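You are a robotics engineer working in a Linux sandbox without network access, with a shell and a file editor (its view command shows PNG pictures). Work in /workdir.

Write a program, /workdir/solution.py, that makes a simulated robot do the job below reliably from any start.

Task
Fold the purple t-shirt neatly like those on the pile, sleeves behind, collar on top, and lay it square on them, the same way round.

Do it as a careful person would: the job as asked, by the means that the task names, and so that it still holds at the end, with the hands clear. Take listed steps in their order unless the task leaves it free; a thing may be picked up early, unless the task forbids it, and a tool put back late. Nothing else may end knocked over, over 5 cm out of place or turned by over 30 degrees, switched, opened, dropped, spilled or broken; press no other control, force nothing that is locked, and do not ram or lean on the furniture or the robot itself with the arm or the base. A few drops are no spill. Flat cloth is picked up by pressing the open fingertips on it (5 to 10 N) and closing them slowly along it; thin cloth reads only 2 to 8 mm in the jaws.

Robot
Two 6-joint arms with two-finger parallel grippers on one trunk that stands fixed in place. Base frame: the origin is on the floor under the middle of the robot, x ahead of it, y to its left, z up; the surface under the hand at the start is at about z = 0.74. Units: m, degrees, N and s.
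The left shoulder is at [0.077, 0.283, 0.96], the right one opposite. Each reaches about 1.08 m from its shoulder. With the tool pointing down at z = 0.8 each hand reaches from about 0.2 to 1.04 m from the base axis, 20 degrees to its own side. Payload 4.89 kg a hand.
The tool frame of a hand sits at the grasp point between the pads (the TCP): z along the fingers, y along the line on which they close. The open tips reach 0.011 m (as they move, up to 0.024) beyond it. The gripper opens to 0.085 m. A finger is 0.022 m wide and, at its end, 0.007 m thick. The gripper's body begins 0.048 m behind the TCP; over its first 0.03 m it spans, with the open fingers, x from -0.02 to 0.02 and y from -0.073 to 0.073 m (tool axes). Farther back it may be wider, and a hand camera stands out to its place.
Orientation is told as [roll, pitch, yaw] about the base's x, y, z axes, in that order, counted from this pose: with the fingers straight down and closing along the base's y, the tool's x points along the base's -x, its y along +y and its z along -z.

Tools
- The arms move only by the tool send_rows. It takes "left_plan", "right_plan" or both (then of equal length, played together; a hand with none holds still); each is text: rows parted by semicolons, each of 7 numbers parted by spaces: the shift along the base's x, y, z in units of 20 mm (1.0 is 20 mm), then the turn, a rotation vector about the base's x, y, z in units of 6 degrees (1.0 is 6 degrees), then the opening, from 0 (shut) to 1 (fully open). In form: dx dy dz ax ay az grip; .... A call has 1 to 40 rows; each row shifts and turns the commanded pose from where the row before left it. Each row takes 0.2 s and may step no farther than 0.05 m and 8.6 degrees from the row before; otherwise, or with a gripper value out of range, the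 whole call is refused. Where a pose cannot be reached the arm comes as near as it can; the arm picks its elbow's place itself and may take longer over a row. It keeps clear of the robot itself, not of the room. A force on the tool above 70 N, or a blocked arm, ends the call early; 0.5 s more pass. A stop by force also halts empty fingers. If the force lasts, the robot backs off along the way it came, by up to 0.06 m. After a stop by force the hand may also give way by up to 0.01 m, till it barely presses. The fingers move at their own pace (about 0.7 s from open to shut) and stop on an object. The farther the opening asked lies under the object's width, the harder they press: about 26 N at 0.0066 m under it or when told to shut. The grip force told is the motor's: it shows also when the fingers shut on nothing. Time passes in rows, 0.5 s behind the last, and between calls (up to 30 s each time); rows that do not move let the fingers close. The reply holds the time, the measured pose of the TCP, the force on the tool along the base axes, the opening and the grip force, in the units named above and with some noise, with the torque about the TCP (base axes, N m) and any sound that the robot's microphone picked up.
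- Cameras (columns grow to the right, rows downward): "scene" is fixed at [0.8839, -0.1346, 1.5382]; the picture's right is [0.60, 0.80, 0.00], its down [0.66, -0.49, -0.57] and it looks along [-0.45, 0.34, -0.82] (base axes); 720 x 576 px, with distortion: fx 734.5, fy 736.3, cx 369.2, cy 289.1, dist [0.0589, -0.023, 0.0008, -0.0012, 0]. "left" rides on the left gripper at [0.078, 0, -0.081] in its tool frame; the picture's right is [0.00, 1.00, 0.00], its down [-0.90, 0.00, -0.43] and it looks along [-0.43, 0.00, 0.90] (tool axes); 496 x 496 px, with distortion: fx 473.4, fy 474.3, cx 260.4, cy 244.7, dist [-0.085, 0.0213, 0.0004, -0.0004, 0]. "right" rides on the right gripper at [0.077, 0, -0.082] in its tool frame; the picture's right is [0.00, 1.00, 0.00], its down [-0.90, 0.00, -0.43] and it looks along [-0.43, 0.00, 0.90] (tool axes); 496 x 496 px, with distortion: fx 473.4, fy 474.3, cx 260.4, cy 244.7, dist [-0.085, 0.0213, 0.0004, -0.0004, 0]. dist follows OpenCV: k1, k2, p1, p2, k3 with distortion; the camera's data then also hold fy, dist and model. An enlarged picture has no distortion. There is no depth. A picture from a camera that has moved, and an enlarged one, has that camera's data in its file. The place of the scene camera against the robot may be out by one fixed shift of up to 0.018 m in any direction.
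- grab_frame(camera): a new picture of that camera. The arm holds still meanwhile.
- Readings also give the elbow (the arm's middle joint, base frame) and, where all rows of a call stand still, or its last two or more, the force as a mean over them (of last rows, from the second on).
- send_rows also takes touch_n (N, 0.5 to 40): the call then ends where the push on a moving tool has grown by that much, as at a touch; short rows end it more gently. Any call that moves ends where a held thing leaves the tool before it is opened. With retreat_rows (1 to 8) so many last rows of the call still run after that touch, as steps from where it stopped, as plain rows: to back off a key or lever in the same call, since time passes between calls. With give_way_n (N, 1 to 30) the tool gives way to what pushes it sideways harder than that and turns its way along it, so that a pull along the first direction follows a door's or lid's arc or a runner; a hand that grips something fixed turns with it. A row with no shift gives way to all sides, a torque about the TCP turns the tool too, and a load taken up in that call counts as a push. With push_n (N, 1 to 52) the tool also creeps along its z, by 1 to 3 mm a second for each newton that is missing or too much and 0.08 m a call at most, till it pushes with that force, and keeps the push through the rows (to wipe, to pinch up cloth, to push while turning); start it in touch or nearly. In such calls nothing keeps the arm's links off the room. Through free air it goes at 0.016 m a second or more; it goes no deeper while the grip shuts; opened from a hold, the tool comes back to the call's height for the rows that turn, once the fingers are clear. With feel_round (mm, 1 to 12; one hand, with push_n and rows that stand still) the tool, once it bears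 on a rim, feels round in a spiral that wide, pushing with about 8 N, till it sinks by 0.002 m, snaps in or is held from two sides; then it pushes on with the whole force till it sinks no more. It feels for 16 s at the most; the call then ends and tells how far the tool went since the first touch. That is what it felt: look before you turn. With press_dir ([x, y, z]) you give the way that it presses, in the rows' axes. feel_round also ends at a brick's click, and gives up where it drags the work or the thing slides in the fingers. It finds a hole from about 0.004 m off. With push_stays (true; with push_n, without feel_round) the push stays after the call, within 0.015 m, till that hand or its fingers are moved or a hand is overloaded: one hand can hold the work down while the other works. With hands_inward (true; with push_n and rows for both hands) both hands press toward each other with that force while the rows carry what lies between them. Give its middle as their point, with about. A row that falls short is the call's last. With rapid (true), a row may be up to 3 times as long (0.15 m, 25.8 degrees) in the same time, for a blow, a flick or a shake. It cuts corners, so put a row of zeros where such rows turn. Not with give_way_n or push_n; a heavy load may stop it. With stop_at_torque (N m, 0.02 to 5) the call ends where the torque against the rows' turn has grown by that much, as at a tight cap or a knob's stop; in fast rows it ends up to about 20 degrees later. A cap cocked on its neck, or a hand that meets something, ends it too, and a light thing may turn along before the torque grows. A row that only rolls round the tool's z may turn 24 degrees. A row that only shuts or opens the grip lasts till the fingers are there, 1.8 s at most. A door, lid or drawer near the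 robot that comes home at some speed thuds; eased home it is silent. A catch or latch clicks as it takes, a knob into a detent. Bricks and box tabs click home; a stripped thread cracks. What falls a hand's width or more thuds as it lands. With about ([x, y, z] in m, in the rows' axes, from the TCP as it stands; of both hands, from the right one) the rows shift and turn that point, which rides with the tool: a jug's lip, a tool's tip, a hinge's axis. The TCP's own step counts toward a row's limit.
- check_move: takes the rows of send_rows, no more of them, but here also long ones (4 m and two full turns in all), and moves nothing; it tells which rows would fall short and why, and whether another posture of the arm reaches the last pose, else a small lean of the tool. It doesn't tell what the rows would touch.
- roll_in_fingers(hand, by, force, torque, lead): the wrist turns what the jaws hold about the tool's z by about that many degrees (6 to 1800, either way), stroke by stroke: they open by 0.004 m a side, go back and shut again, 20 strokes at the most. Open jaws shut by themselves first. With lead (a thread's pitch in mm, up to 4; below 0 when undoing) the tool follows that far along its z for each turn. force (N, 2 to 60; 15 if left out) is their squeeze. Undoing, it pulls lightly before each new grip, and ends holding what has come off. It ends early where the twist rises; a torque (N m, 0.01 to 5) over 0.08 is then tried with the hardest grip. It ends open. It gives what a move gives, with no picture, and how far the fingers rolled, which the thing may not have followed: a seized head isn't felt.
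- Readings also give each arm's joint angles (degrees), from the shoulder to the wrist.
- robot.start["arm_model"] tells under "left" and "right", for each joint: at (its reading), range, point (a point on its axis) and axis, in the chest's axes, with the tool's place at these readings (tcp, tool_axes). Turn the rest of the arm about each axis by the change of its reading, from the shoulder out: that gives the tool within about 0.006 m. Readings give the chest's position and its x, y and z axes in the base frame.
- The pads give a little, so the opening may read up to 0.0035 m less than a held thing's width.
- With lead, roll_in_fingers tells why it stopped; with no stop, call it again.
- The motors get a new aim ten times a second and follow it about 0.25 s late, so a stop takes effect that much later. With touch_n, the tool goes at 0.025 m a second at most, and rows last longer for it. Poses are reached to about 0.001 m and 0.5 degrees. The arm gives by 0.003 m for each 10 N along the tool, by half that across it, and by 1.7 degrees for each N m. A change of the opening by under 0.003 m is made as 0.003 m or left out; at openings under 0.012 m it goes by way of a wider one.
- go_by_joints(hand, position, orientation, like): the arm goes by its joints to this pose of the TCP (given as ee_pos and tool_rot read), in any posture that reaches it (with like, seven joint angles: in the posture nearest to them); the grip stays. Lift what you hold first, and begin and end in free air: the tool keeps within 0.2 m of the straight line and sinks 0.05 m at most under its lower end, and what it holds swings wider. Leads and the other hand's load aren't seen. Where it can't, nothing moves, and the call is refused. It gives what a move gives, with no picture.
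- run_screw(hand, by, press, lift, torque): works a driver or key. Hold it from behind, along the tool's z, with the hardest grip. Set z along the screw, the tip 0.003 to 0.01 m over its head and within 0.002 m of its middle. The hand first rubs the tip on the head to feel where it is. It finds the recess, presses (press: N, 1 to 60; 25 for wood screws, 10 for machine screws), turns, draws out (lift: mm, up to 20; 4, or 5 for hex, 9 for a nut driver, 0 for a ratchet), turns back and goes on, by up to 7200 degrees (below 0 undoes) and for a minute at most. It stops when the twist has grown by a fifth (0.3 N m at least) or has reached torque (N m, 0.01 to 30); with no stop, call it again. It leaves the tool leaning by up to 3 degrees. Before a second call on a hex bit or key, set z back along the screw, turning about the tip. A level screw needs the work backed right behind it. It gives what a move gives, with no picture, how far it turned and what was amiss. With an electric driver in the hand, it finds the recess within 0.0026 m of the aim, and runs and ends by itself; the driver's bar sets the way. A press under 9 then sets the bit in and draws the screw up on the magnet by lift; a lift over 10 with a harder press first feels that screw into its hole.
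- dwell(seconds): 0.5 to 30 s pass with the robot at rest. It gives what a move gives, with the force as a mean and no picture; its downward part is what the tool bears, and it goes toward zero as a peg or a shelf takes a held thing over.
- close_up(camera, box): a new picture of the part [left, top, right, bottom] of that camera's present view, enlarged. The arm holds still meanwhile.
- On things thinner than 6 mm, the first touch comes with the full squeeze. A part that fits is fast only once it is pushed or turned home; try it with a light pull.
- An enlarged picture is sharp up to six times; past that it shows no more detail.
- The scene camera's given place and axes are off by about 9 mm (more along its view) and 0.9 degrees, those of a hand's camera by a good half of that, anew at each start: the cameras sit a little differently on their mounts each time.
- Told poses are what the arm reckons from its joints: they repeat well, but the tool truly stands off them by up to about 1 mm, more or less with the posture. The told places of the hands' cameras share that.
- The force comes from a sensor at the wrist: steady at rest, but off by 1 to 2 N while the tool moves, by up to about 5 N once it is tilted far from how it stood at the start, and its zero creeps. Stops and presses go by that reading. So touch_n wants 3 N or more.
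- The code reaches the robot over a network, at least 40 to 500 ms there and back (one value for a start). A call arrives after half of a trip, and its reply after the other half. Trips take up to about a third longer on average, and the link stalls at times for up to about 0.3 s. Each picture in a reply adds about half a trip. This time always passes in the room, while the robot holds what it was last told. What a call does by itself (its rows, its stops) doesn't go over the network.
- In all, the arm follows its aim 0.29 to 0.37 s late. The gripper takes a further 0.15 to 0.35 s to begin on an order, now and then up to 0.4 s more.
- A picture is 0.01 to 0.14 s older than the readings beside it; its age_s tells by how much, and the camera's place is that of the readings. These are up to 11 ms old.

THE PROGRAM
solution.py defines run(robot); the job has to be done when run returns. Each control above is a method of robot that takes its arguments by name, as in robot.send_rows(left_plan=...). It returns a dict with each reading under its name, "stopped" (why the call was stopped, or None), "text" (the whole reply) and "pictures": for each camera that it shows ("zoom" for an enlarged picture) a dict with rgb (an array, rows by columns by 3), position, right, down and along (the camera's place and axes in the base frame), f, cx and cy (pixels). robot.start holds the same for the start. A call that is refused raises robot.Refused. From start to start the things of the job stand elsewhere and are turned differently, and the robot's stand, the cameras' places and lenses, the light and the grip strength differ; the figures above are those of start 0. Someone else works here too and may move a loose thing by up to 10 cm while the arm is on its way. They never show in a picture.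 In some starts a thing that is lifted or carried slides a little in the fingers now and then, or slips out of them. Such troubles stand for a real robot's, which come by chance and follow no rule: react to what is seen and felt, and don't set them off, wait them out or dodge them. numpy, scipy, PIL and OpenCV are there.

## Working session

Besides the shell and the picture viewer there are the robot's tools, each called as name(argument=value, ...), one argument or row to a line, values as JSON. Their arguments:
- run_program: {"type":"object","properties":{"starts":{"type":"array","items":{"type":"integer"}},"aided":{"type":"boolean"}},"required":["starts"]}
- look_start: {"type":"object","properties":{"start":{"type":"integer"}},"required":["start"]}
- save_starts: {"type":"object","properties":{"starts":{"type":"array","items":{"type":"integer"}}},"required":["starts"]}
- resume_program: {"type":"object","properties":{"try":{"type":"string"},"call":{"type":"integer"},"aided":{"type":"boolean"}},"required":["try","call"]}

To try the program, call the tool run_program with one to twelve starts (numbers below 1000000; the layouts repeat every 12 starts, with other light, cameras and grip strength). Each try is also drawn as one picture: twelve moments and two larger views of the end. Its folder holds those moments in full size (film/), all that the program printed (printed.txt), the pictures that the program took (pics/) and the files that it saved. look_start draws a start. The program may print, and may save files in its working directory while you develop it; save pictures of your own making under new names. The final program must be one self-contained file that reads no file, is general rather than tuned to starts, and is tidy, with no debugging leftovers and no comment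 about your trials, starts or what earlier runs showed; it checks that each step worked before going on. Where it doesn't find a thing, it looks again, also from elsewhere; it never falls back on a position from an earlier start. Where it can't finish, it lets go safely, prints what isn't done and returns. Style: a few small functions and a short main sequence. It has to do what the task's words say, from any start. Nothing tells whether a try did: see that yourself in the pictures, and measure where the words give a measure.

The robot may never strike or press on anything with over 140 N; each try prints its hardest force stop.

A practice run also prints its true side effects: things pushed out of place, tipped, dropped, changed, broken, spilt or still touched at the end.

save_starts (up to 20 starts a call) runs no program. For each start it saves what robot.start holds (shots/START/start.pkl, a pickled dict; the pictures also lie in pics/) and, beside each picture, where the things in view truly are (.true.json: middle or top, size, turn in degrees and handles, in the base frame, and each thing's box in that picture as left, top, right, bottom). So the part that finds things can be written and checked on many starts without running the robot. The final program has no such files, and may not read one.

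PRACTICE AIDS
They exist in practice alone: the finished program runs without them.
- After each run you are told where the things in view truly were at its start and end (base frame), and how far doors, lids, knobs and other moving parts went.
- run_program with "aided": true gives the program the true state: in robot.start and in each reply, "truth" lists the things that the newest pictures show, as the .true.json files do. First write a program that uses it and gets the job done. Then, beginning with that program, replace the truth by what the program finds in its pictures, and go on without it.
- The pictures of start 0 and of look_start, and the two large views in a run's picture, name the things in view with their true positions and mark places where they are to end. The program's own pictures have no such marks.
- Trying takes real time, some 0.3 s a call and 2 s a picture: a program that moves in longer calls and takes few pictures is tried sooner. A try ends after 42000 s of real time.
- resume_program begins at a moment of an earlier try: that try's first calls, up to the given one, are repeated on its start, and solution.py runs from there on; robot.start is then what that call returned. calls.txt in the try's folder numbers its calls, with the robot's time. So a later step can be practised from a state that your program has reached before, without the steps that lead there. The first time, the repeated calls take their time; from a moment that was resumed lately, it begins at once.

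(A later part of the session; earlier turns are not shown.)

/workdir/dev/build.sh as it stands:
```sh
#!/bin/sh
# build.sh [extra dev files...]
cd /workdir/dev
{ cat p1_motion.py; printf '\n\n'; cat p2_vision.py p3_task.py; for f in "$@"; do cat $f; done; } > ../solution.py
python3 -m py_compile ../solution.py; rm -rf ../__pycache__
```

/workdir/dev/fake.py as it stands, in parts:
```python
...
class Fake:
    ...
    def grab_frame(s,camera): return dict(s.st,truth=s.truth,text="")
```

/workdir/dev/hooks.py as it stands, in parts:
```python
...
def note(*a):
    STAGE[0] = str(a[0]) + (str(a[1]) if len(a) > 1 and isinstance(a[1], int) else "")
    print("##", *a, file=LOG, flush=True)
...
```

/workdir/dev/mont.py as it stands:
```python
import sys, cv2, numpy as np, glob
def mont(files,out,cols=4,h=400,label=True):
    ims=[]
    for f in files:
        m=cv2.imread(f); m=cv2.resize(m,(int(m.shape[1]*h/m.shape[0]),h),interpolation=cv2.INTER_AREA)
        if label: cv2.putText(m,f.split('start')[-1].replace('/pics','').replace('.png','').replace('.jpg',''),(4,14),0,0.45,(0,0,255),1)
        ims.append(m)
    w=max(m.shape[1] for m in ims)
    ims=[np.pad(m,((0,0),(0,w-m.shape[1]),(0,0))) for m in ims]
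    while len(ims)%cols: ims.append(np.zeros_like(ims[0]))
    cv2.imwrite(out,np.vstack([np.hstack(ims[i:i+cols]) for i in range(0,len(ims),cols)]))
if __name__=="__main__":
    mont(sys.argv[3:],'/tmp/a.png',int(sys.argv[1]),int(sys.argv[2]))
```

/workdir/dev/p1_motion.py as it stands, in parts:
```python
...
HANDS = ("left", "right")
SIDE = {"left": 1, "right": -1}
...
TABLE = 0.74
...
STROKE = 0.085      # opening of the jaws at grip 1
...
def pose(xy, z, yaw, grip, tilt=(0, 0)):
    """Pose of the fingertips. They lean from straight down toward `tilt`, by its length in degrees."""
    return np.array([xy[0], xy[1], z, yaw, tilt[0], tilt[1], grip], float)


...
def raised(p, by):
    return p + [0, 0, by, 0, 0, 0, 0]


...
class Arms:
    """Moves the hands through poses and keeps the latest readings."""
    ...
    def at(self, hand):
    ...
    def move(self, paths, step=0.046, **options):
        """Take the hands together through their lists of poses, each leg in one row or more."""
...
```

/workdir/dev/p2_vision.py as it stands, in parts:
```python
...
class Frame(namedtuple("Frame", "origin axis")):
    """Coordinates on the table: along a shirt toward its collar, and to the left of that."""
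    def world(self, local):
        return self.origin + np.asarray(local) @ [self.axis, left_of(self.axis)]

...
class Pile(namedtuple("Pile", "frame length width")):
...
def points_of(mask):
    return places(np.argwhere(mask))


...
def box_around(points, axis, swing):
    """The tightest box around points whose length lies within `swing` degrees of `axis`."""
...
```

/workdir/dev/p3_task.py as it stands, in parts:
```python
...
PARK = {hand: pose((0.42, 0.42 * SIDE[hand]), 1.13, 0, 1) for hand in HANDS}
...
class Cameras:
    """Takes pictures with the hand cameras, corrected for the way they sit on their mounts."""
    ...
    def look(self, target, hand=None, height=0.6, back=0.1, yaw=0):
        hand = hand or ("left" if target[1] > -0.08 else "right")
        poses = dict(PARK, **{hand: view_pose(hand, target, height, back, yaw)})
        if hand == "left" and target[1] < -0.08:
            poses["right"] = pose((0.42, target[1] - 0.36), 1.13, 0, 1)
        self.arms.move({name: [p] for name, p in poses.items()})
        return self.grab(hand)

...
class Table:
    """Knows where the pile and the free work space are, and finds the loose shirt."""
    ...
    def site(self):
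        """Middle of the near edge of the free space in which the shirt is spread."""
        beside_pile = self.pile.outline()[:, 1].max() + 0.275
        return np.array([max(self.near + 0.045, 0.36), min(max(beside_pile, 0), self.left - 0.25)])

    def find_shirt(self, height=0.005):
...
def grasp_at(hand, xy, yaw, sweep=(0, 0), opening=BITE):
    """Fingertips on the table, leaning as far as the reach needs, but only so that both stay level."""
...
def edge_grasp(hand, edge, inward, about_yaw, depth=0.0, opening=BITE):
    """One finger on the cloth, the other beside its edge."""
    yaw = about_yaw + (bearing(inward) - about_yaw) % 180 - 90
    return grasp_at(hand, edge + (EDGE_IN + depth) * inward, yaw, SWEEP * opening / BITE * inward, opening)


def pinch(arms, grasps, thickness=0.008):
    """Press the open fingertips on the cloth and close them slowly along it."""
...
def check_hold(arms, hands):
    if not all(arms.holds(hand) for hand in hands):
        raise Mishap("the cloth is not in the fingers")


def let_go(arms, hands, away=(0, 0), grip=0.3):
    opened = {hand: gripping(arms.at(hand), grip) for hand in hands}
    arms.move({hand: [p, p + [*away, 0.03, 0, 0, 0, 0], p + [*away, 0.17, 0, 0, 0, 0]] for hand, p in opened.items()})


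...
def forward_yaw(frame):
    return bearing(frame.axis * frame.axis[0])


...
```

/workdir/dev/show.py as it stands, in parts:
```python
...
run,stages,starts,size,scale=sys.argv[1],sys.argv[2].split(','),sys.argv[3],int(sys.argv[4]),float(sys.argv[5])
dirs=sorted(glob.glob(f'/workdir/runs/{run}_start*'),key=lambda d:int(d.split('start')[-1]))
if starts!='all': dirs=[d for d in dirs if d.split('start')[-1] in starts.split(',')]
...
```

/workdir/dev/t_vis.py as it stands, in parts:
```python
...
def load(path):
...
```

View /tmp/a.png

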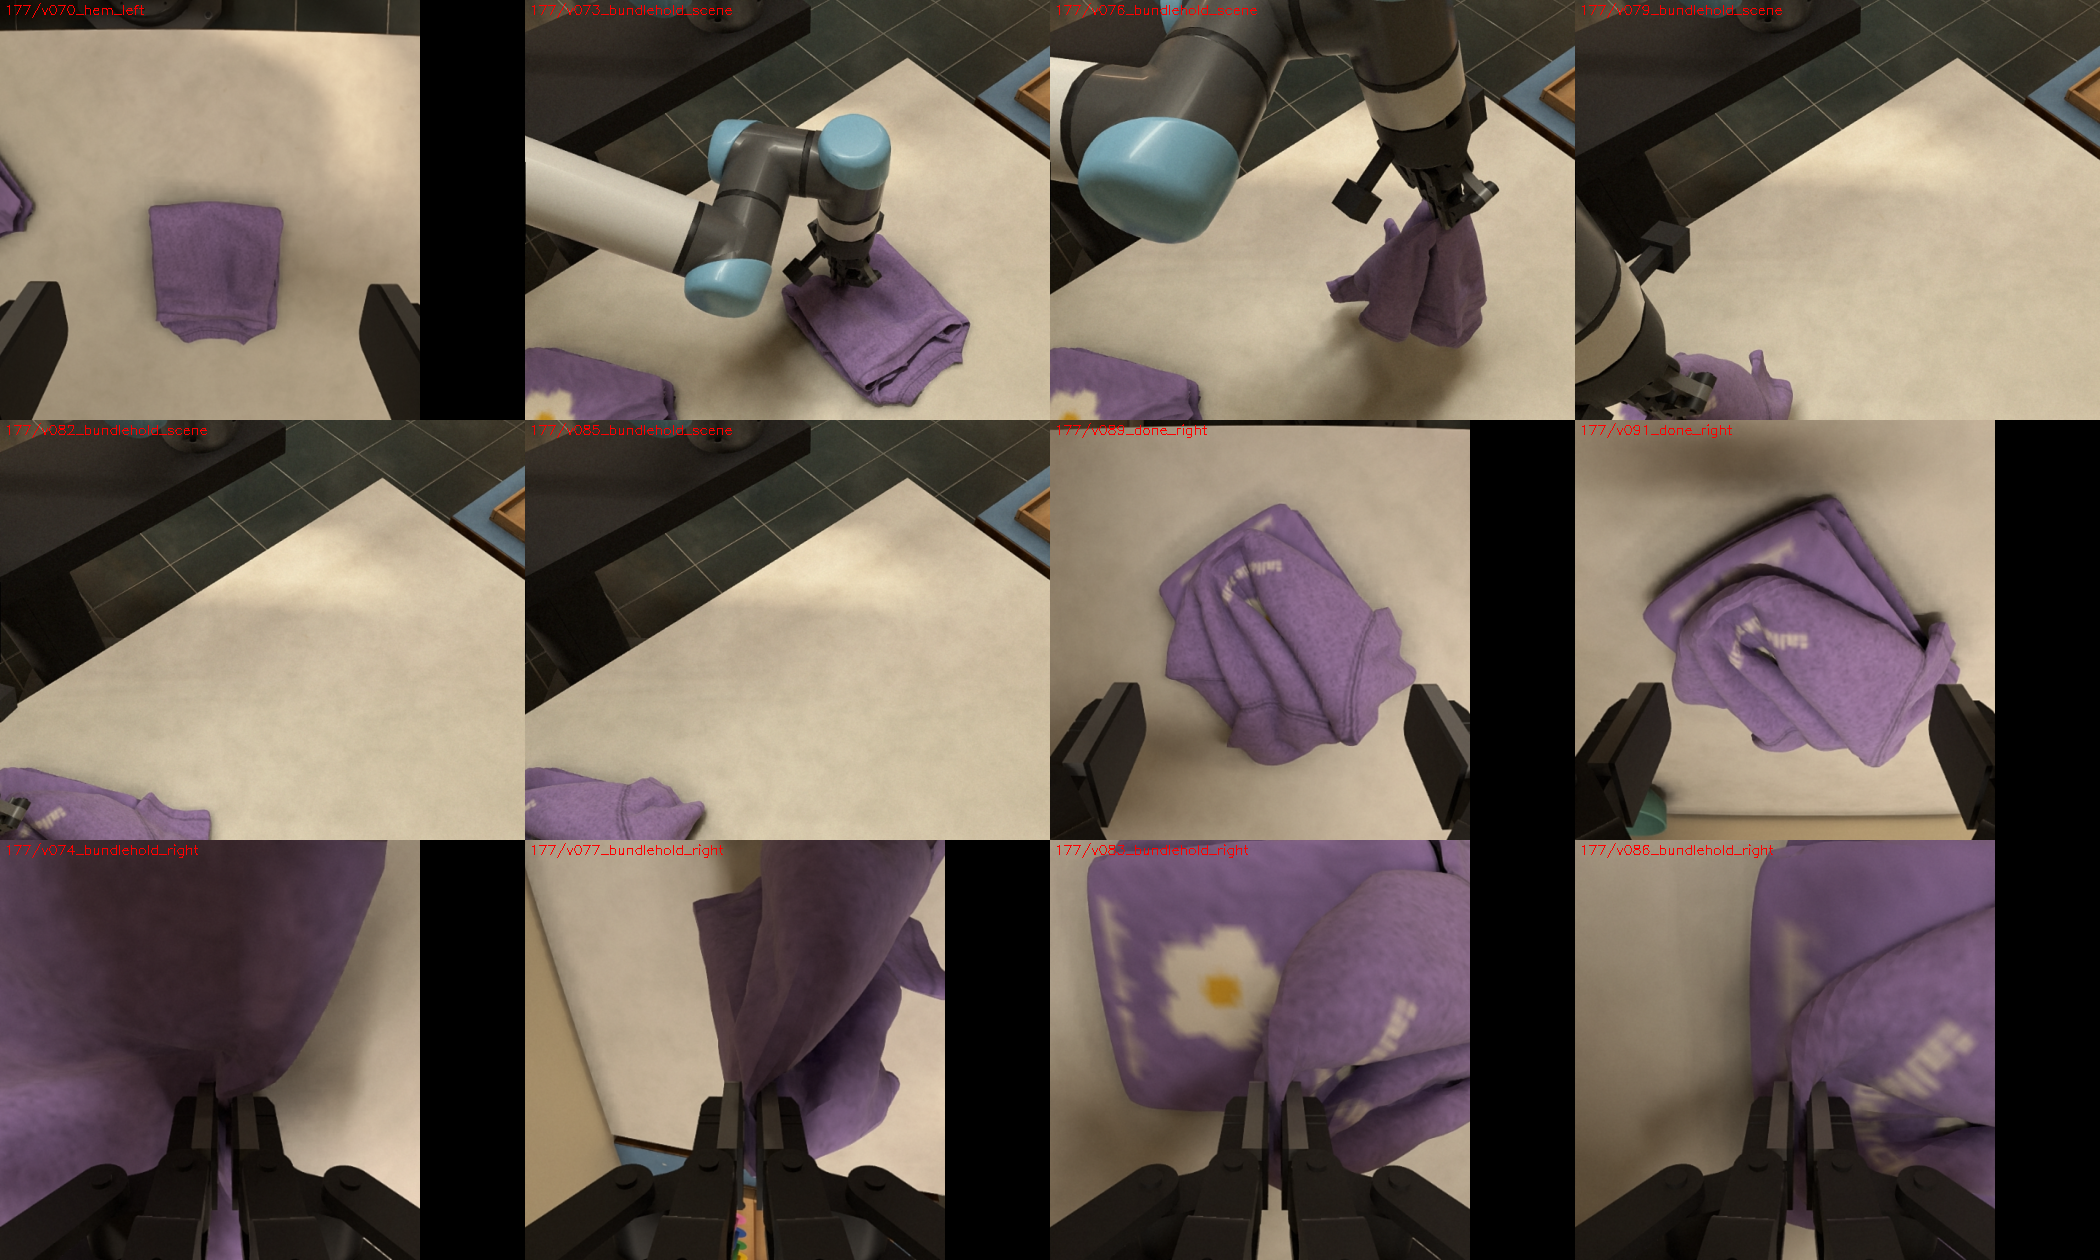

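```bash
cd /workdir
grep -h "## table" runs/008_start*/log.txt | cut -c1-260; sed -n 60,75p runs/008_start177/calls.txt | cut -c1-150; cat dev/t_vis.py; cat dev/fake2.py
```

```text
## table Pile(frame=Frame(origin=array([ 0.52787723, -0.28639407]), axis=array([0.99276971, 0.12003462])), length=np.float64(0.21088716734585855), width=np.float64(0.17722755116336936)) 0.7743404714129076 0.3515262660564004 0.5939261184113392 [0.39652627 0.089
## table Pile(frame=Frame(origin=array([ 0.77804237, -0.1694715 ]), axis=array([0.84838742, 0.52937585])), length=np.float64(0.21154015546365357), width=np.float64(0.17874889549942963)) 0.7738259464586679 0.4528405905159558 0.6511340888756338 [0.49784059 0.237
## table Pile(frame=Frame(origin=array([ 0.51232721, -0.25946625]), axis=array([ 0.943073  , -0.33258581])), length=np.float64(0.21138919938349465), width=np.float64(0.17778115365801891)) 0.7750792166153725 0.3007828452002633 0.5432769904663748 [0.36       0.1
## table Pile(frame=Frame(origin=array([ 0.62289811, -0.25082065]), axis=array([0.9984592 , 0.05549073])), length=np.float64(0.21038741021457574), width=np.float64(0.1766544439299573)) 0.7747280875054848 0.4002505066882853 0.5430003474433958 [0.44525051 0.1182
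## table Pile(frame=Frame(origin=array([ 0.56226564, -0.24079906]), axis=array([0.99344707, 0.11429311])), length=np.float64(0.21234066858685524), width=np.float64(0.1777085272219048)) 0.7747576659320353 0.30682014958205006 0.5416838246077138 [0.36       0.134
## table Pile(frame=Frame(origin=array([ 0.50709428, -0.59728371]), axis=array([ 0.98204402, -0.18865191])), length=np.float64(0.21216581144728763), width=np.float64(0.17800768255200905)) 0.7740402989713447 0.2998955927192092 0.24527429240198356 [ 0.36       -
## table Pile(frame=Frame(origin=array([ 0.56258281, -0.2345802 ]), axis=array([ 0.97555551, -0.21975313])), length=np.float64(0.21233173437697717), width=np.float64(0.17831378208584714)) 0.7738359074722664 0.34866564861946625 0.6591878759833412 [0.39366565 0.
## table Pile(frame=Frame(origin=array([ 0.58729902, -0.36411836]), axis=array([0.91939809, 0.3933283 ])), length=np.float64(0.21067667277899904), width=np.float64(0.17694205255408424)) 0.77529994814211 0.40224223565670925 0.5928527145566621 [0.44724224 0.0336
## table Pile(frame=Frame(origin=array([ 0.38268366, -0.36497378]), axis=array([ 0.91117957, -0.41200945])), length=np.float64(0.2119224700583376), width=np.float64(0.17870524836212837)) 0.7745138936669526 0.20760404419685452 0.5436395617247856 [0.36       0.0
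## table Pile(frame=Frame(origin=array([ 0.57382755, -0.18735976]), axis=array([0.82777292, 0.56106327])), length=np.float64(0.21247380432844193), width=np.float64(0.1783425572566794)) 0.7742475857095654 0.3502023652703375 0.6486446825327129 [0.39520237 0.2210
## table Pile(frame=Frame(origin=array([ 0.50221976, -0.29628233]), axis=array([0.99951191, 0.03123998])), length=np.float64(0.211068917135871), width=np.float64(0.17758510073660744)) 0.7740458017877426 0.3021431052125647 0.5915903438866322 [0.36       0.07076
## table Pile(frame=Frame(origin=array([ 0.61383824, -0.31914708]), axis=array([0.98657312, 0.16332016])), length=np.float64(0.21157951757033855), width=np.float64(0.17750160633611362)) 0.7745605083288989 0.35029331279985787 0.4927141207131435 [0.39529331 0.06
60 144.0 s send_rows
61 147.2 s send_rows
62 150.3 s send_rows
63 154.6 s send_rows
64 155.0 s grab_frame
65 160.0 s send_rows
66 163.5 s send_rows
67 167.9 s send_rows
68 170.8 s send_rows
69 175.3 s send_rows
70 175.8 s grab_frame
71 181.2 s send_rows
72 184.5 s send_rows
73 184.9 s grab_frame
74 185.5 s grab_frame
75 188.6 s send_rows
import glob, json, sys, time
exec(open('p1_motion.py').read()+open('p2_vision.py').read())
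def load(path):
    d=json.load(open(path+'.json')); d={k:(np.array(v,float) if isinstance(v,list) and k!='truth' else v) for k,v in d.items()}
    d['rgb']=cv2.imread(path+'.png')[:,:,::-1].copy()
    if 'hand_pose' in d: d['free']=finger_mask(d,d['hand_pose'],d['width']); return corrected(d,d['error'])
    A=axes(d); zt=0.9025*A[2]-0.43*A[1]; yt=A[0]; xt=np.cross(yt,zt)
    tcp=d['position']-0.078*xt+0.081*zt
    class R: start={'left_ee_pos':tcp,'left_tool_rot':Rotation.from_matrix(np.column_stack([-xt,yt,-zt])).as_euler('xyz',degrees=True)}
    d['free']=finger_mask(d,Arms(R).at('left'),0.085)
    return d
def crop(im,mask,size=600):
    c=np.argwhere(mask); c=((c.min(0)+c.max(0))//2)
    im=np.pad(im,((size,size),(size,size),(0,0))); return im[c[0]+size//2:c[0]+size*3//2,c[1]+size//2:c[1]+size*3//2]
def pt(p): return tuple(int(v) for v in cells(p)[::-1])
def sheet(ims,cols,scale,name='/tmp/a.png'):
    ims=[cv2.resize(m,None,fx=scale,fy=scale,interpolation=cv2.INTER_AREA) for m in ims]
    while len(ims)%cols: ims.append(ims[0]*0)
    cv2.imwrite(name,np.vstack([np.hstack(ims[i:i+cols]) for i in range(0,len(ims),cols)])[:,:,::-1])
"""python3 fake2.py LAYOUT : runs solution.py against a flat-textured fake world"""
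import sys, os, pickle, glob, json, numpy as np, cv2
os.chdir('/workdir/dev')
exec(open('t_vis.py').read())
from fake import Fake
L=int(sys.argv[1]); s_=144 if L==0 else L
d=f'/workdir/runs/005_start{s_}/'; E=pickle.load(open(d+'E.pkl','rb'))
g=lambda n,h: corrected(load(glob.glob(d+f'v*{n}.png')[0][:-4]),E[h])
vp=top_view(g('pile0','right'),0.772); pile,_=read_folded(vp,flowers(vp,solid(vp.purple))[0]); pm=solid(vp.purple)&grown(filled(pile.outline()),0.01)
vh=top_view(g('calleft0','left'),0.755); hm=blobs(solid(vh.purple&~grown(pm,0.012)),0.01)[0]
m=mosaic([g('survL','left'),g('survR','right')],TABLE); hc=points_of(hm).mean(0)
near=hc[0]-table_edge(m,hc,(-1,0)); left=hc[1]+table_edge(m,hc,(0,1))
if L==8: near=0.23
bg=np.full((*MAP_SHAPE,3),50,np.uint8); bg[filled([(near,left),(near+0.7,left),(near+0.7,left-1.22),(near,left-1.22)])]=(190,185,165)
def shot(f):
    v=top_view(load(f),0.745); return v.rgb,blobs(solid(v.purple),0.01)[0]
F1=shot('/workdir/runs/004_start12/v010_flat1'); F2=shot('/workdir/runs/004_start12/v019_flat2')
def cut(poly): return F2[0],F2[1]&filled(poly)
STATES=[(vh.rgb,hm),F1,F2,cut([(0.3,0.065),(1,0.065),(1,0.5),(0.3,0.5)]),cut([(0.3,0.065),(1,0.065),(1,0.245),(0.3,0.245)]),cut([(0.62,0.065),(1,0.065),(1,0.245),(0.62,0.245)]),(F2[0],F2[1]&False)]
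class F(Fake):
    stage=0; held=False
    def send_rows(s,**kw):
        r=Fake.send_rows(s,**kw)
        for h in HANDS:
            if h+'_plan' in kw:
                gr=float(kw[h+'_plan'].split()[-1])
                if gr==0: s.held=True
                elif s.held: s.held=False; s.stage=min(s.stage+(not ns['STAGE'][0].startswith('slee')),len(STATES)-1)
        return r
    def grab_frame(s,camera):
        pic=dict(s.start['pictures'][camera])
        if camera=='scene': return dict(s.st,pictures={camera:pic})
        R=Rotation.from_euler('xyz',s.st[camera+'_tool_rot'],degrees=True)
        pic.update(position=np.array(s.st[camera+'_ee_pos'])+R.apply((-0.078,0,0.081)),right=R.apply((0,1.,0)),down=R.apply((0.9025,0,0.4307)),along=R.apply((0.4307,0,-0.9025)))
        uv=np.float32(np.stack(np.meshgrid(np.arange(496),np.arange(496)),-1)).reshape(-1,1,2)
        ray=np.column_stack([cv2.undistortPoints(uv,*lens(pic))[:,0],np.ones(496*496)])@axes(pic)
        def samp(im,z,shift=(0,0)):
            P=pic['position'][:2]+ray[:,:2]*((z-pic['position'][2])/ray[:,2:])-shift; c=np.float32((P-ORIGIN)/CELL).reshape(496,496,2)
            return cv2.remap(im,c[...,1],c[...,0],cv2.INTER_LINEAR)
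        rgb=samp(bg,TABLE); im,mask=STATES[s.stage]
        shift=(0,0) if s.stage==0 else np.array([max(near+0.045,0.36),min(max(pile.outline()[:,1].max()+0.245,0),left-0.25)])-(0.41,0.155)
        for im,mask,z,sh in ((im,mask,0.75,shift),(vp.rgb,pm,0.774,(0,0))):
            k=samp(np.uint8(mask)*255,z,sh)>128; rgb[k]=samp(im,z,sh)[k]
        return dict(s.st,pictures={camera:dict(pic,rgb=rgb)})
robot=F(L)
wd=f'/tmp/fake_start{L}'; os.system(f'rm -rf {wd}; mkdir {wd}'); os.chdir(wd)
ns={}; exec(open('/workdir/solution.py').read(),ns); ns['run'](robot)
os.system("grep -v '^\\[' log.txt | cut -c1-250; grep t= log.txt | tail -1 | cut -c1-40")
```

```bash
cd /workdir/dev; cat > xlib.py <<'E'

# ---- resume helpers
import glob, re
from numpy import array
TRY = int(os.path.basename(os.getcwd())[:3]) if "start" in os.getcwd() and os.path.basename(os.getcwd())[:3].isdigit() else 0
def restore(robot):
    robot.start = dict(robot.start, **robot.dwell(seconds=0.5))
    arms = Arms(robot); cams = Cameras(arms)
    S = SAVED[K]
    cams.error = {h: np.array(S["error"][h]) for h in HANDS}
    table = Table.__new__(Table); table.cameras = cams
    table.pile = Pile(Frame(array(S["pile"][0]), array(S["pile"][1])), *S["pile"][2:])
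    table.pile_top, table.near, table.left = S["table"]
    table.shirt_place = table.site() + (0.25, 0)
    return arms, table
E
cat > mksaved.py <<'E'
"""mksaved.py RUN... -> saved.py"""
import sys,glob,json,re
S={}
for run in sys.argv[1:]:
  for d in glob.glob(f'/workdir/runs/{run}_start*'):
    l=[x for x in open(d+'/log.txt') if x.startswith('## table')]
    if not l: continue
    v=[float(x) for x in re.findall(r'-?\d+\.\d*(?:e-?\d+)?',l[0].replace('float64',''))]
    E={h:json.load(open(sorted(glob.glob(d+f'/v*_{h}.json'))[-1]))['error'] for h in('left','right')}
    S[int(d.split('start')[-1])]=dict(error={h:[round(x,6) for x in e] for h,e in E.items()},pile=[v[0:2],v[2:4],v[4],v[5]],table=v[6:9])
open('/workdir/dev/saved.py','w').write('\nSAVED = '+repr(S)+'\n')
E
python3 mksaved.py 008
cat > x1.py <<'E'
EDGE_IN, SWEEP = 0.002, 0.015
def snap(arms, tag, cams=("scene",)):
    note(tag)
    for c in cams: arms.robot.grab_frame(camera=c)
def carry(arms, table, box, length, across, target, depth, opening):
    yaw0 = forward_yaw(box)
    grasps = {}
    for hand, (a, edge) in across.items():
        grasps[hand] = edge_grasp(hand, box.world((edge, a * np.sign(box.axis[0]))), -box.axis, yaw0 - 90 * SIDE[hand], depth, opening)
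    pinch(arms, grasps, 0.018)
    snap(arms, "pinched", ["scene", *grasps])
    L = np.mean([edge for a, edge in across.values()]) + length / 2
    start = {hand: arms.at(hand) for hand in grasps}
    arms.move({hand: [pose(p[:2] - a * L * box.axis, z, p[3], 0) for a, z in ((0.2, TABLE + 0.5 * L), (0.55, TABLE + L + 0.01), (0.7, table.pile_top + L + 0.04))] for hand, p in start.items()})
    snap(arms, "hang", ["scene", *grasps])
    check_hold(arms, grasps)
    path = [(-0.5, -0.03, 1, 0.04), (-0.5, -0.03, 1, 0.0), (-0.5, 0.03, 1, -0.035), (0, 0, 0.58, 0), (0.3, 0, 0.26, 0), (0.5, -0.014, 0, 0.02)]
    turn = forward_yaw(target)
    paths = {hand: [pose(target.world((a * L + b, across[hand][0] * np.sign(target.axis[0]))), table.pile_top + c * L + d, turn - 90 * SIDE[hand], 0) for a, b, c, d in path] for hand in grasps}
    arms.move({h: p[:1] for h, p in paths.items()})
    snap(arms, "over", ["scene", *grasps])
    arms.move({h: p[1:] for h, p in paths.items()}, 0.025)
    snap(arms, "laid", ["scene", *grasps])
    check_hold(arms, grasps)
    let_go(arms, grasps, 0.015 * target.axis)
def _run(robot):
    arms, table = restore(robot)
    table.shirt_place = table.site() + (0.3, 0)
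    note("bundle")
    view, shirt = table.find_shirt(0.012)
    box, length, width = box_around(points_of(shirt)[::5], np.array([1.0, 0]), 10)
    local = box.local(points_of(shirt))
    edge = lambda a: np.percentile(local[abs(local[:, 1] - a) < 0.011, 0], 99)
    note("box", box, length, width, [edge(a) for a in (-0.07, 0, 0.07)])
    target = Frame(table.pile.frame.origin, -table.pile.frame.axis)
    if TRY % 2:
        carry(arms, table, box, length, {hand: (0.068 * SIDE[hand], edge(0.068 * SIDE[hand])) for hand in HANDS}, target, 0.004, 0.6)
    else:
        carry(arms, table, box, length, {"right": (0, edge(0))}, target, 0.008, 0.7)
    note("done")
    for height, back in ((0.45, 0.02), (0.25, 0.2)):
        table.cameras.look(table.pile.frame.origin, "right", height, back)
    table.cameras.look(table.pile.frame.origin, "right", 0.25, 0.22, -80)
E
./build.sh hooks.py saved.py xlib.py x1.py; cat fake.py
```

```text
import pickle, numpy as np, sys, os
from scipy.spatial.transform import Rotation as Rot
class Fake:
    class Refused(Exception): pass
    def __init__(s,n=0,truth=None):
        s.start=pickle.load(open(f'/workdir/shots/{n}/start.pkl','rb')); s.st=dict(s.start); s.truth=truth; s.hook=None
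    def send_rows(s,left_plan=None,right_plan=None,**kw):
        ns=set()
        for h,plan in (("left",left_plan),("right",right_plan)):
            if not plan: continue
            rows=np.array([[float(v) for v in r.split()] for r in plan.split(";")]); ns.add(len(rows))
            k=3 if kw.get("rapid") else 1
            assert len(rows)<=40
            assert np.linalg.norm(rows[:,:3],axis=1).max()*0.02<=0.05*k,(h,rows)
            assert np.linalg.norm(rows[:,3:6],axis=1).max()*6<=8.6*k,(h,rows)
            assert rows[:,6].min()>=0 and rows[:,6].max()<=1
            p=np.array(s.st[h+"_ee_pos"]); R=Rot.from_euler("xyz",s.st[h+"_tool_rot"],degrees=True)
            for r in rows:
                p=p+r[:3]*0.02; R=Rot.from_rotvec(r[3:6]*6,degrees=True)*R
                if s.hook: s.hook(h,p,R)
            s.st[h+"_ee_pos"]=p.round(4).tolist(); s.st[h+"_tool_rot"]=R.as_euler("xyz",degrees=True).round(1).tolist(); s.st[h+"_gripper_width"]=max(0.004,rows[-1,6]*0.085)
        assert len(ns)==1
        s.st["clock"]=round(s.st["clock"]+0.2*ns.pop()+0.7,1)
        return dict(s.st,stopped=None,text="",pictures={})
    def grab_frame(s,camera): return dict(s.st,truth=s.truth,text="")
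```

resume_program(
  try="008_start177",
  call=70,
)

```text
start 177: the program ran to its end; ended at 188 s after 5 calls; force stops 0; side effects: paint tee is still touched; picture: runs/009_start177/film.png
truly, at the start (base frame, m): purple t-shirt middle [0.675, 0.068, 0.766], its own corners (two of the hem, then the upper outer ends) [[0.692, 0.06, 0.741], [0.663, 0.12, 0.741], [0.645, 0.158, 0.745], [0.734, -0.011, 0.741]], the middle of its top edge [0.685, 0.183, 0.741], 24% lying open; folded purple t-shirt middle [0.576, -0.186, 0.771], turned -56.0 degrees; folded purple t-shirt middle [0.58, -0.18, 0.75], turned -58.0 degrees
truly, at the end (base frame, m): purple t-shirt middle [0.696, 0.216, 0.753], its own corners (two of the hem, then the upper outer ends) [[0.783, 0.207, 0.743], [0.785, 0.271, 0.752], [0.725, 0.301, 0.753], [0.706, 0.14, 0.755]], the middle of its top edge [0.817, 0.218, 0.742], 28% lying open; folded purple t-shirt middle [0.58, -0.18, 0.75], turned -58.0 degrees; folded purple t-shirt middle [0.576, -0.186, 0.771], turned -56.0 degrees
arms, grasps, 0.018)
    ~~~~~^^^^^^^^^^^^^^^^^^^^^
  File "solution.py", line 550, in pinch
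    check_hold(arms, grasps)
    ~~~~~~~~~~^^^^^^^^^^^^^^
  File "solution.py", line 555, in check_hold
    raise Mishap("the cloth is not in the fingers")
<run_path>.Mishap: the cloth is not in the fingers
```

```bash
cd /workdir; ls runs | tail -3; cat runs/009*/log.txt | cut -c1-260
```

```text
008_start178
008_start179
009_start177
[1 dwel1 t=177.3 real=2] 
## bundle
[2 send2 t=178.9 real=4] l: [0.648, 0.22, 1.24] [0, 16, 0] F=[-1.1, 0.2, 0.1] w=0.0851 r: [0.42, -0.42, 1.154] [0, 0, 0] F=[0.3, -0.1, -0.3] w=0.0851 
[3 v003_bundle_left] []
## box Frame(origin=array([0.704 , 0.2205]), axis=array([1., 0.])) 0.21599999999999997 0.19099999999999984 [np.float64(0.09400000000000008), np.float64(0.10499999999999998), np.float64(0.09800000000000009)]
[4 send20 t=184.8 real=17] l: [0.797, 0.289, 0.782] [0, 0, -90] F=[-0.5, 0.5, -0.1] w=0.0517 r: [0.794, 0.148, 0.782] [0, -12, 90] F=[1.1, 0.3, -0.6] w=0.05 
[5 send11 t=188.1 real=70] l: [0.778, 0.289, 0.772] [0, 0, -90] F=[1.1, 0.5, 4.8] w=0.0029 r: [0.775, 0.15, 0.773] [0, -12, 90] F=[1.7, 0.0, 4.7] w=0.0 
Traceback (most recent call last):
  File "solution.py", line 812, in run
    _run(Spy(robot))
    ~~~~^^^^^^^^^^^^
  File "solution.py", line 868, in _run
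    carry(arms, table, box, length, {hand: (0.068 * SIDE[hand], edge(0.068 * SIDE[hand])) for hand in HANDS}, target, 0.004, 0.6)
    ~~~~~^^^^^^^^^^^^^^^^^^^^^^^^^^^^^^^^^^^^^^^^^^^^^^^^^^^^^^^^^^^^^^^^^^^^^^^^^^^^^^^^^^^^^^^^^^^^^^^^^^^^^^^^^^^^^^^^^^^^^^^^
  File "solution.py", line 841, in carry
    pinch(arms, grasps, 0.018)
    ~~~~~^^^^^^^^^^^^^^^^^^^^^
  File "solution.py", line 550, in pinch
    check_hold(arms, grasps)
    ~~~~~~~~~~^^^^^^^^^^^^^^
  File "solution.py", line 555, in check_hold
    raise Mishap("the cloth is not in the fingers")
<run_path>.Mishap: the cloth is not in the fingers
```

View /workdir/runs/009_start177/film.png

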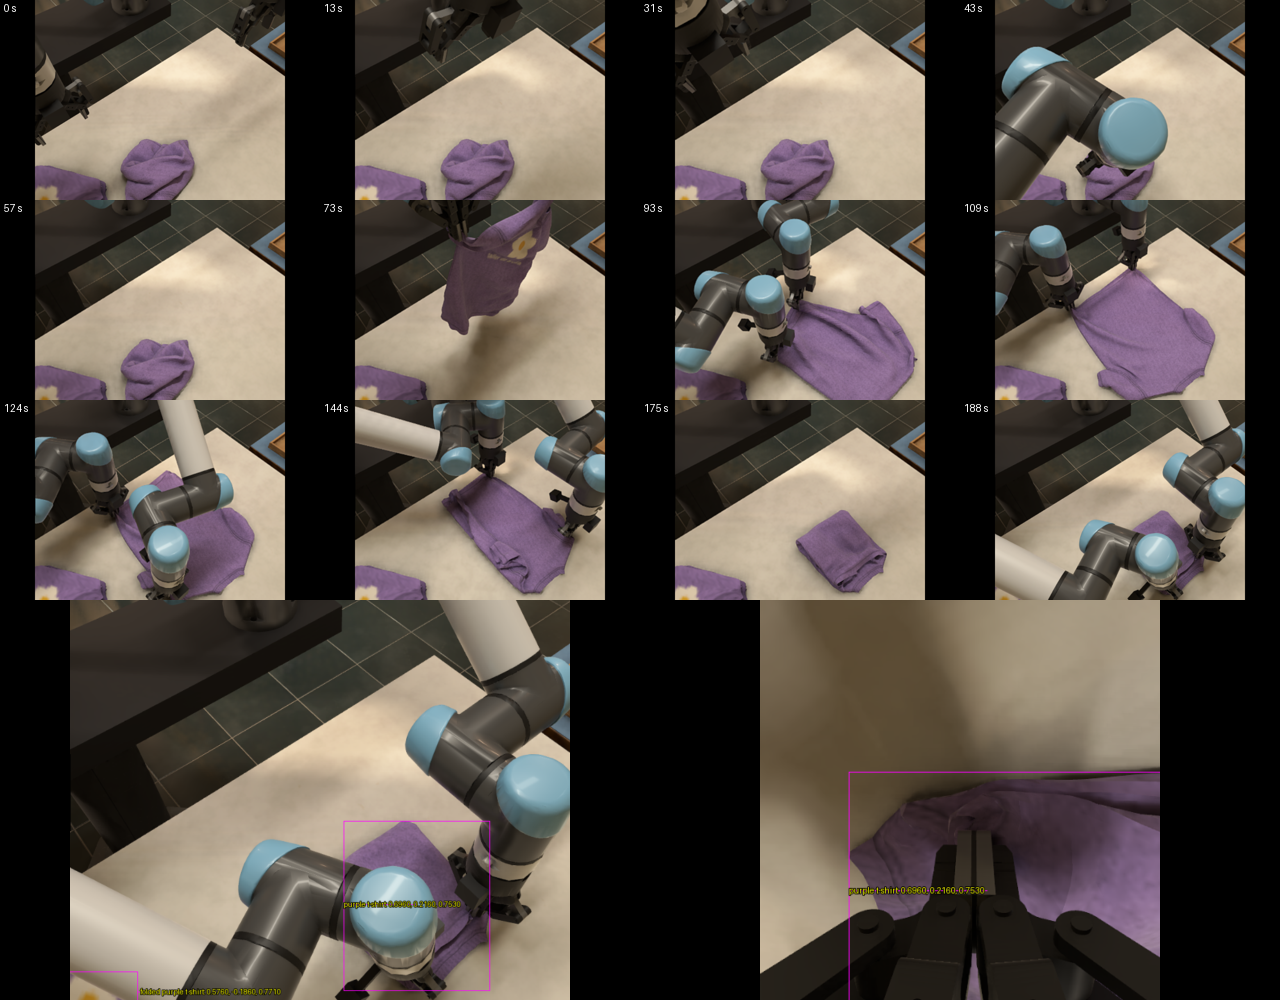

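```bash
cd /workdir; ls runs/009_start177 runs/009_start177/film; for d in runs/008_start*; do grep -A3 -E "^## (hem|bundle) " $d/log.txt | grep send11 | cut -c1-200; done
```

```text
runs/009_start177:
calls.txt
film
film.png
log.txt
pics
printed.txt
solution.py
v003_bundle_left.json
v003_bundle_left.png

runs/009_start177/film:
00_0s.png
01_13s.png
02_31s.png
03_43s.png
04_57s.png
05_73s.png
06_93s.png
07_109s.png
08_124s.png
09_144s.png
10_175s.png
11_188s.png
[66 send11 t=145.6 real=1766] l: [0.406, 0.172, 0.768] [0, 0, -89] F=[0.4, -1.1, 8.2] w=0.006 r: [0.394, 0.042, 0.769] [0, 0, 90] F=[-0.1, -0.2, 6.4] w=0.0028 
[72 send11 t=165.2 real=2118] r: [0.59, 0.101, 0.77] [0, 0, 92] F=[-0.2, -0.1, 4.4] w=0.0023 
[83 send11 t=188.9 real=2348] l: [0.572, 0.294, 0.768] [0, 0, -85] F=[-1.1, 0.3, 5.9] w=0.0032 r: [0.58, 0.162, 0.768] [0, 0, 95] F=[-2.5, 0.1, 7.4] w=0.0024 
[89 send11 t=208.1 real=2666] r: [0.738, 0.23, 0.776] [-2, -13, 96] F=[-1.9, -0.2, 7.0] w=0.0041 
[77 send11 t=161.7 real=2070] l: [0.474, 0.206, 0.768] [0, 0, -87] F=[1.9, 0.3, 7.1] w=0.0061 r: [0.459, 0.072, 0.767] [-1, 0, 93] F=[1.1, 0.6, 7.1] w=0.0061 
[83 send11 t=179.5 real=2385] r: [0.588, 0.149, 0.777] [0, 0, 91] F=[0.1, -0.1, 6.4] w=0.0076 
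[66 send11 t=145.7 real=1771] l: [0.462, 0.182, 0.769] [0, 0, -89] F=[-1.5, -0.9, 7.9] w=0.0028 r: [0.457, 0.051, 0.768] [0, 0, 91] F=[-1.7, 0.2, 6.0] w=0.0023 
[72 send11 t=164.2 real=2056] r: [0.659, 0.112, 0.768] [-1, 0, 90] F=[-2.7, -0.5, 7.4] w=0.0048 
[79 send11 t=157.2 real=2059] l: [0.44, 0.204, 0.769] [0, 0, -90] F=[1.5, 0.4, 5.3] w=0.0083 r: [0.424, 0.073, 0.768] [0, 0, 90] F=[-0.6, -0.7, 7.4] w=0.0041 
[85 send11 t=174.9 real=2389] r: [0.601, 0.138, 0.776] [0, 0, 90] F=[1.1, 0.6, 7.0] w=0.0092 
[79 send11 t=172.1 real=2247] l: [0.492, 0.085, 0.768] [0, 0, -87] F=[-1.2, 0.4, 5.4] w=0.0028 r: [0.471, -0.048, 0.767] [0, 0, 94] F=[-1.6, -0.4, 6.4] w=0.0032 
[85 send11 t=189.1 real=2596] r: [0.629, 0.018, 0.778] [0, 0, 94] F=[-2.3, -0.7, 7.7] w=0.0105 
[66 send11 t=150.6 real=1735] l: [0.398, 0.221, 0.768] [0, 0, -88] F=[2.3, 0.4, 7.0] w=0.0072 r: [0.397, 0.089, 0.769] [-1, 0, 92] F=[1.9, -0.1, 8.1] w=0.0035 
[72 send11 t=170.4 real=2044] r: [0.595, 0.158, 0.768] [-1, 0, 91] F=[-0.1, 0.6, 7.7] w=0.0055 
[79 send11 t=168.5 real=2212] l: [0.56, 0.088, 0.768] [0, 0, -88] F=[-2.9, 0.4, 6.8] w=0.0032 r: [0.528, -0.044, 0.77] [0, 0, 92] F=[-1.9, 0.4, 7.0] w=0.0048 
[85 send11 t=185.8 real=2540] r: [0.705, 0.018, 0.776] [0, 0, 92] F=[-2.5, 0.6, 8.8] w=0.0076 
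[77 send11 t=162.3 real=2051] l: [0.432, 0.085, 0.768] [0, 0, -86] F=[0.5, 0.1, 5.7] w=0.0032 r: [0.435, -0.047, 0.767] [-1, 0, 94] F=[1.9, -0.4, 7.1] w=0.0032 
[83 send11 t=178.1 real=2353] r: [0.594, 0.025, 0.775] [-1, 0, 94] F=[2.0, -0.4, 5.6] w=0.0088 
[66 send11 t=163.5 real=1870] l: [0.412, 0.284, 0.769] [0, 0, -89] F=[-2.0, -0.5, 6.2] w=0.0029 r: [0.423, 0.152, 0.768] [-1, 0, 92] F=[-1.4, 0.0, 7.0] w=0.0065 
[72 send11 t=184.5 real=2205] r: [0.627, 0.219, 0.768] [0, 0, 90] F=[-1.9, 0.5, 6.4] w=0.004 
[79 send11 t=171.8 real=2383] l: [0.442, 0.137, 0.768] [0, 0, -85] F=[1.7, 0.8, 6.9] w=0.0065 r: [0.451, 0.005, 0.768] [-1, 0, 94] F=[1.6, 0.1, 6.3] w=0.0059 
[85 send11 t=189.1 real=2666] r: [0.609, 0.084, 0.775] [0, 0, 93] F=[1.3, -1.7, 7.4] w=0.0085 
[79 send11 t=174.7 real=2152] l: [0.504, 0.162, 0.767] [0, 0, -86] F=[-1.2, 1.1, 7.0] w=0.0027 r: [0.475, 0.026, 0.767] [-1, 0, 94] F=[-1.8, 0.2, 7.8] w=0.0027 
[85 send11 t=192.4 real=2477] r: [0.66, 0.094, 0.776] [0, 0, 95] F=[-1.9, 0.2, 6.1] w=0.0075 
```

```bash
cd /workdir/dev; python3 - <<'E'
s=open('x1.py').read()
a=s.index('def carry'); b=s.index('    snap(arms, "pinched"')
s=s[:a]+'''def thick_pinch(arms, edges, inward, yaw0, opening, slant, outside, final, thick=0.005, push=8):
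    w = opening * STROKE
    poses = {}
    for hand, edge in edges.items():
        p = grasp_at(hand, edge + (w / 2 - outside) * inward, yaw0 - 90 * SIDE[hand], opening=opening).pose
        p[4:6] += slant * inward
        poses[hand] = raised(p, (w / 2 + 0.007) * np.sin(np.radians(slant)) - 0.013 * opening ** 2)
    paths = {hand: [raised(p, z) for z in (0.16, 0.03, 0.004)] for hand, p in poses.items()}
    arms.move({hand: paths.get(hand, [PARK[hand]] * 3) for hand in HANDS})
    arms.move({hand: [arms.at(hand) + [0, 0, 0, 0.8 * (i % 2), 0, 0, 0] for i in range(5)] for hand in edges}, push_n=push)
    snap(arms, "set", list(edges))
    sweep = (final + outside - w / 2) * inward
    sink = w / 2 * np.sin(np.radians(slant)) - 0.013 * opening ** 2 - thick
    shares = list(np.linspace(0, 1, 9)[1:]) + [1, 1]
    arms.move({hand: [arms.at(hand) + [*share * sweep, -share * sink, 0.8 * (i % 2), 0, 0, -share * opening]
                      for i, share in enumerate(shares)] for hand in edges}, push_n=push)
def carry(arms, table, box, length, across, target, *bite):
    yaw0 = forward_yaw(box)
    grasps = {hand: box.world((edge, a * np.sign(box.axis[0]))) for hand, (a, edge) in across.items()}
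    thick_pinch(arms, grasps, -box.axis, yaw0, *bite)
'''+s[b:]
s=s.replace('''    L = np.mean''','''    check_hold(arms, grasps)
    L = np.mean''')
s=s.replace("(0.5, -0.014, 0, 0.02)","(0.5, -0.028, 0, 0.02)")
a=s.index('    if TRY % 2'); b=s.index('    note("done")')
s=s[:a]+'''    carry(arms, table, box, length, {hand: (0.075 * SIDE[hand], edge(0.075 * SIDE[hand])) for hand in HANDS}, target, 0.65, 18, 0.006, 0.032, 0.002)
'''+s[b:]
open('x1.py','w').write(s)
E
./build.sh hooks.py saved.py xlib.py x1.py
```

```text
(no output)
```

resume_program(
  try="008_start177",
  call=70,
)

```text
start 177: the program ran to its end; ended at 227 s after 30 calls; force stops 0; side effects: none; picture: runs/010_start177/film.png
truly, at the start (base frame, m): purple t-shirt middle [0.675, 0.068, 0.766], its own corners (two of the hem, then the upper outer ends) [[0.692, 0.06, 0.741], [0.663, 0.12, 0.741], [0.645, 0.158, 0.745], [0.734, -0.011, 0.741]], the middle of its top edge [0.685, 0.183, 0.741], 24% lying open; folded purple t-shirt middle [0.576, -0.186, 0.771], turned -56.0 degrees; folded purple t-shirt middle [0.58, -0.18, 0.75], turned -58.0 degrees
truly, at the end (base frame, m): purple t-shirt middle [0.559, -0.206, 0.795], its own corners (two of the hem, then the upper outer ends) [[0.478, -0.261, 0.791], [0.462, -0.231, 0.79], [0.502, -0.152, 0.798], [0.603, -0.267, 0.797]], the middle of its top edge [0.512, -0.232, 0.797], 26% lying open; folded purple t-shirt middle [0.576, -0.186, 0.771], turned -56.0 degrees; folded purple t-shirt middle [0.58, -0.18, 0.75], turned -58.0 degrees
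```

```bash
cd /workdir; cat runs/010*/log.txt | cut -c1-200; python3 dev/mont.py 5 380 $(ls runs/010*/v*.png | tail -n +2)
```

```text
[1 dwel1 t=177.3 real=2] 
## bundle
[2 send2 t=178.9 real=4] l: [0.647, 0.221, 1.24] [0, 16, 0] F=[-1.1, 0.2, 0.0] w=0.0851 r: [0.419, -0.42, 1.154] [0, 0, 0] F=[0.3, -0.1, -0.4] w=0.0851 
[3 v003_bundle_left] []
## box Frame(origin=array([0.705 , 0.2205]), axis=array([1., 0.])) 0.21599999999999997 0.19099999999999984 [np.float64(0.09400000000000008), np.float64(0.10499999999999998), np.float64(0.0980000000000
[4 send22 t=185.3 real=17] l: [0.787, 0.295, 0.772] [-18, 0, -90] F=[-0.6, 0.3, -0.3] w=0.0544 r: [0.777, 0.14, 0.772] [8, -12, 89] F=[0.3, 0.3, -0.5] w=0.0572 
[5 send5 t=188.2 real=57] l: [0.784, 0.294, 0.766] [-18, 0, -90] F=[0.2, 0.3, 4.1] w=0.0553 r: [0.777, 0.142, 0.765] [7, -12, 89] F=[0.7, -3.3, 9.1] w=0.0547 
## set
[6 v006_set_left] []
[7 v007_set_right] []
[8 send10 t=192.6 real=147] l: [0.774, 0.294, 0.769] [-18, 0, -90] F=[-3.2, 0.7, 11.1] w=0.0068 r: [0.767, 0.142, 0.77] [7, -13, 90] F=[2.5, 0.6, 7.7] w=0.0076 
## pinched
[9 v009_pinched_scene] []
[10 v010_pinched_left] []
[11 v011_pinched_right] []
[12 send8 t=197.2 real=257] l: [0.626, 0.295, 1.034] [0, 0, -89] F=[-0.5, -0.5, -0.8] w=0.0065 r: [0.622, 0.146, 1.034] [0, 0, 90] F=[0.8, 0.5, -0.8] w=0.0072 
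## hang
[13 v013_hang_scene] []
[14 v014_hang_left] []
[15 v015_hang_right] []
[16 send8 t=202.8 real=355] l: [0.64, -0.051, 1.039] [0, 0, -56] F=[-0.7, 0.0, -0.6] w=0.0065 r: [0.723, -0.175, 1.038] [0, 0, 124] F=[0.5, 0.5, -0.6] w=0.0072 
## over
[17 v017_over_scene] []
[18 v018_over_left] []
[19 v019_over_right] []
[20 send15 t=209.1 real=459] l: [0.473, -0.166, 0.82] [0, 0, -56] F=[0.2, -0.5, 3.8] w=0.0065 r: [0.557, -0.289, 0.82] [0, 0, 124] F=[0.4, 2.3, 4.6] w=0.0072 
## laid
[21 v021_laid_scene] []
[22 v022_laid_left] []
[23 v023_laid_right] []
[24 send6 t=215.1 real=554] l: [0.459, -0.176, 0.988] [0, 0, -56] F=[-0.2, 0.2, -0.8] w=0.0252 r: [0.544, -0.3, 0.988] [0, 0, 124] F=[0.5, 0.1, -0.3] w=0.0252 
## done
[25 send16 t=219.5 real=559] l: [0.419, 0.419, 1.153] [0, 0, 0] F=[-0.5, 0.1, -0.1] w=0.0851 r: [0.594, -0.187, 1.085] [0, 23, 0] F=[0.1, 0.1, -0.5] w=0.0848 
[26 v026_done_right] []
[27 send5 t=222.2 real=563] l: [0.42, 0.42, 1.154] [0, 0, 0] F=[-0.3, 0.1, -0.2] w=0.0851 r: [0.468, -0.187, 0.93] [0, -13, 0] F=[0.4, 0.5, 0.1] w=0.0848 
[28 v028_done_right] []
[29 send10 t=225.9 real=568] l: [0.42, 0.42, 1.155] [0, 0, 0] F=[-0.4, 0.0, -0.2] w=0.0851 r: [0.555, -0.067, 0.934] [2, -17, -80] F=[0.3, 0.1, 0.8] w=0.0848 
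[30 v030_done_right] []
```

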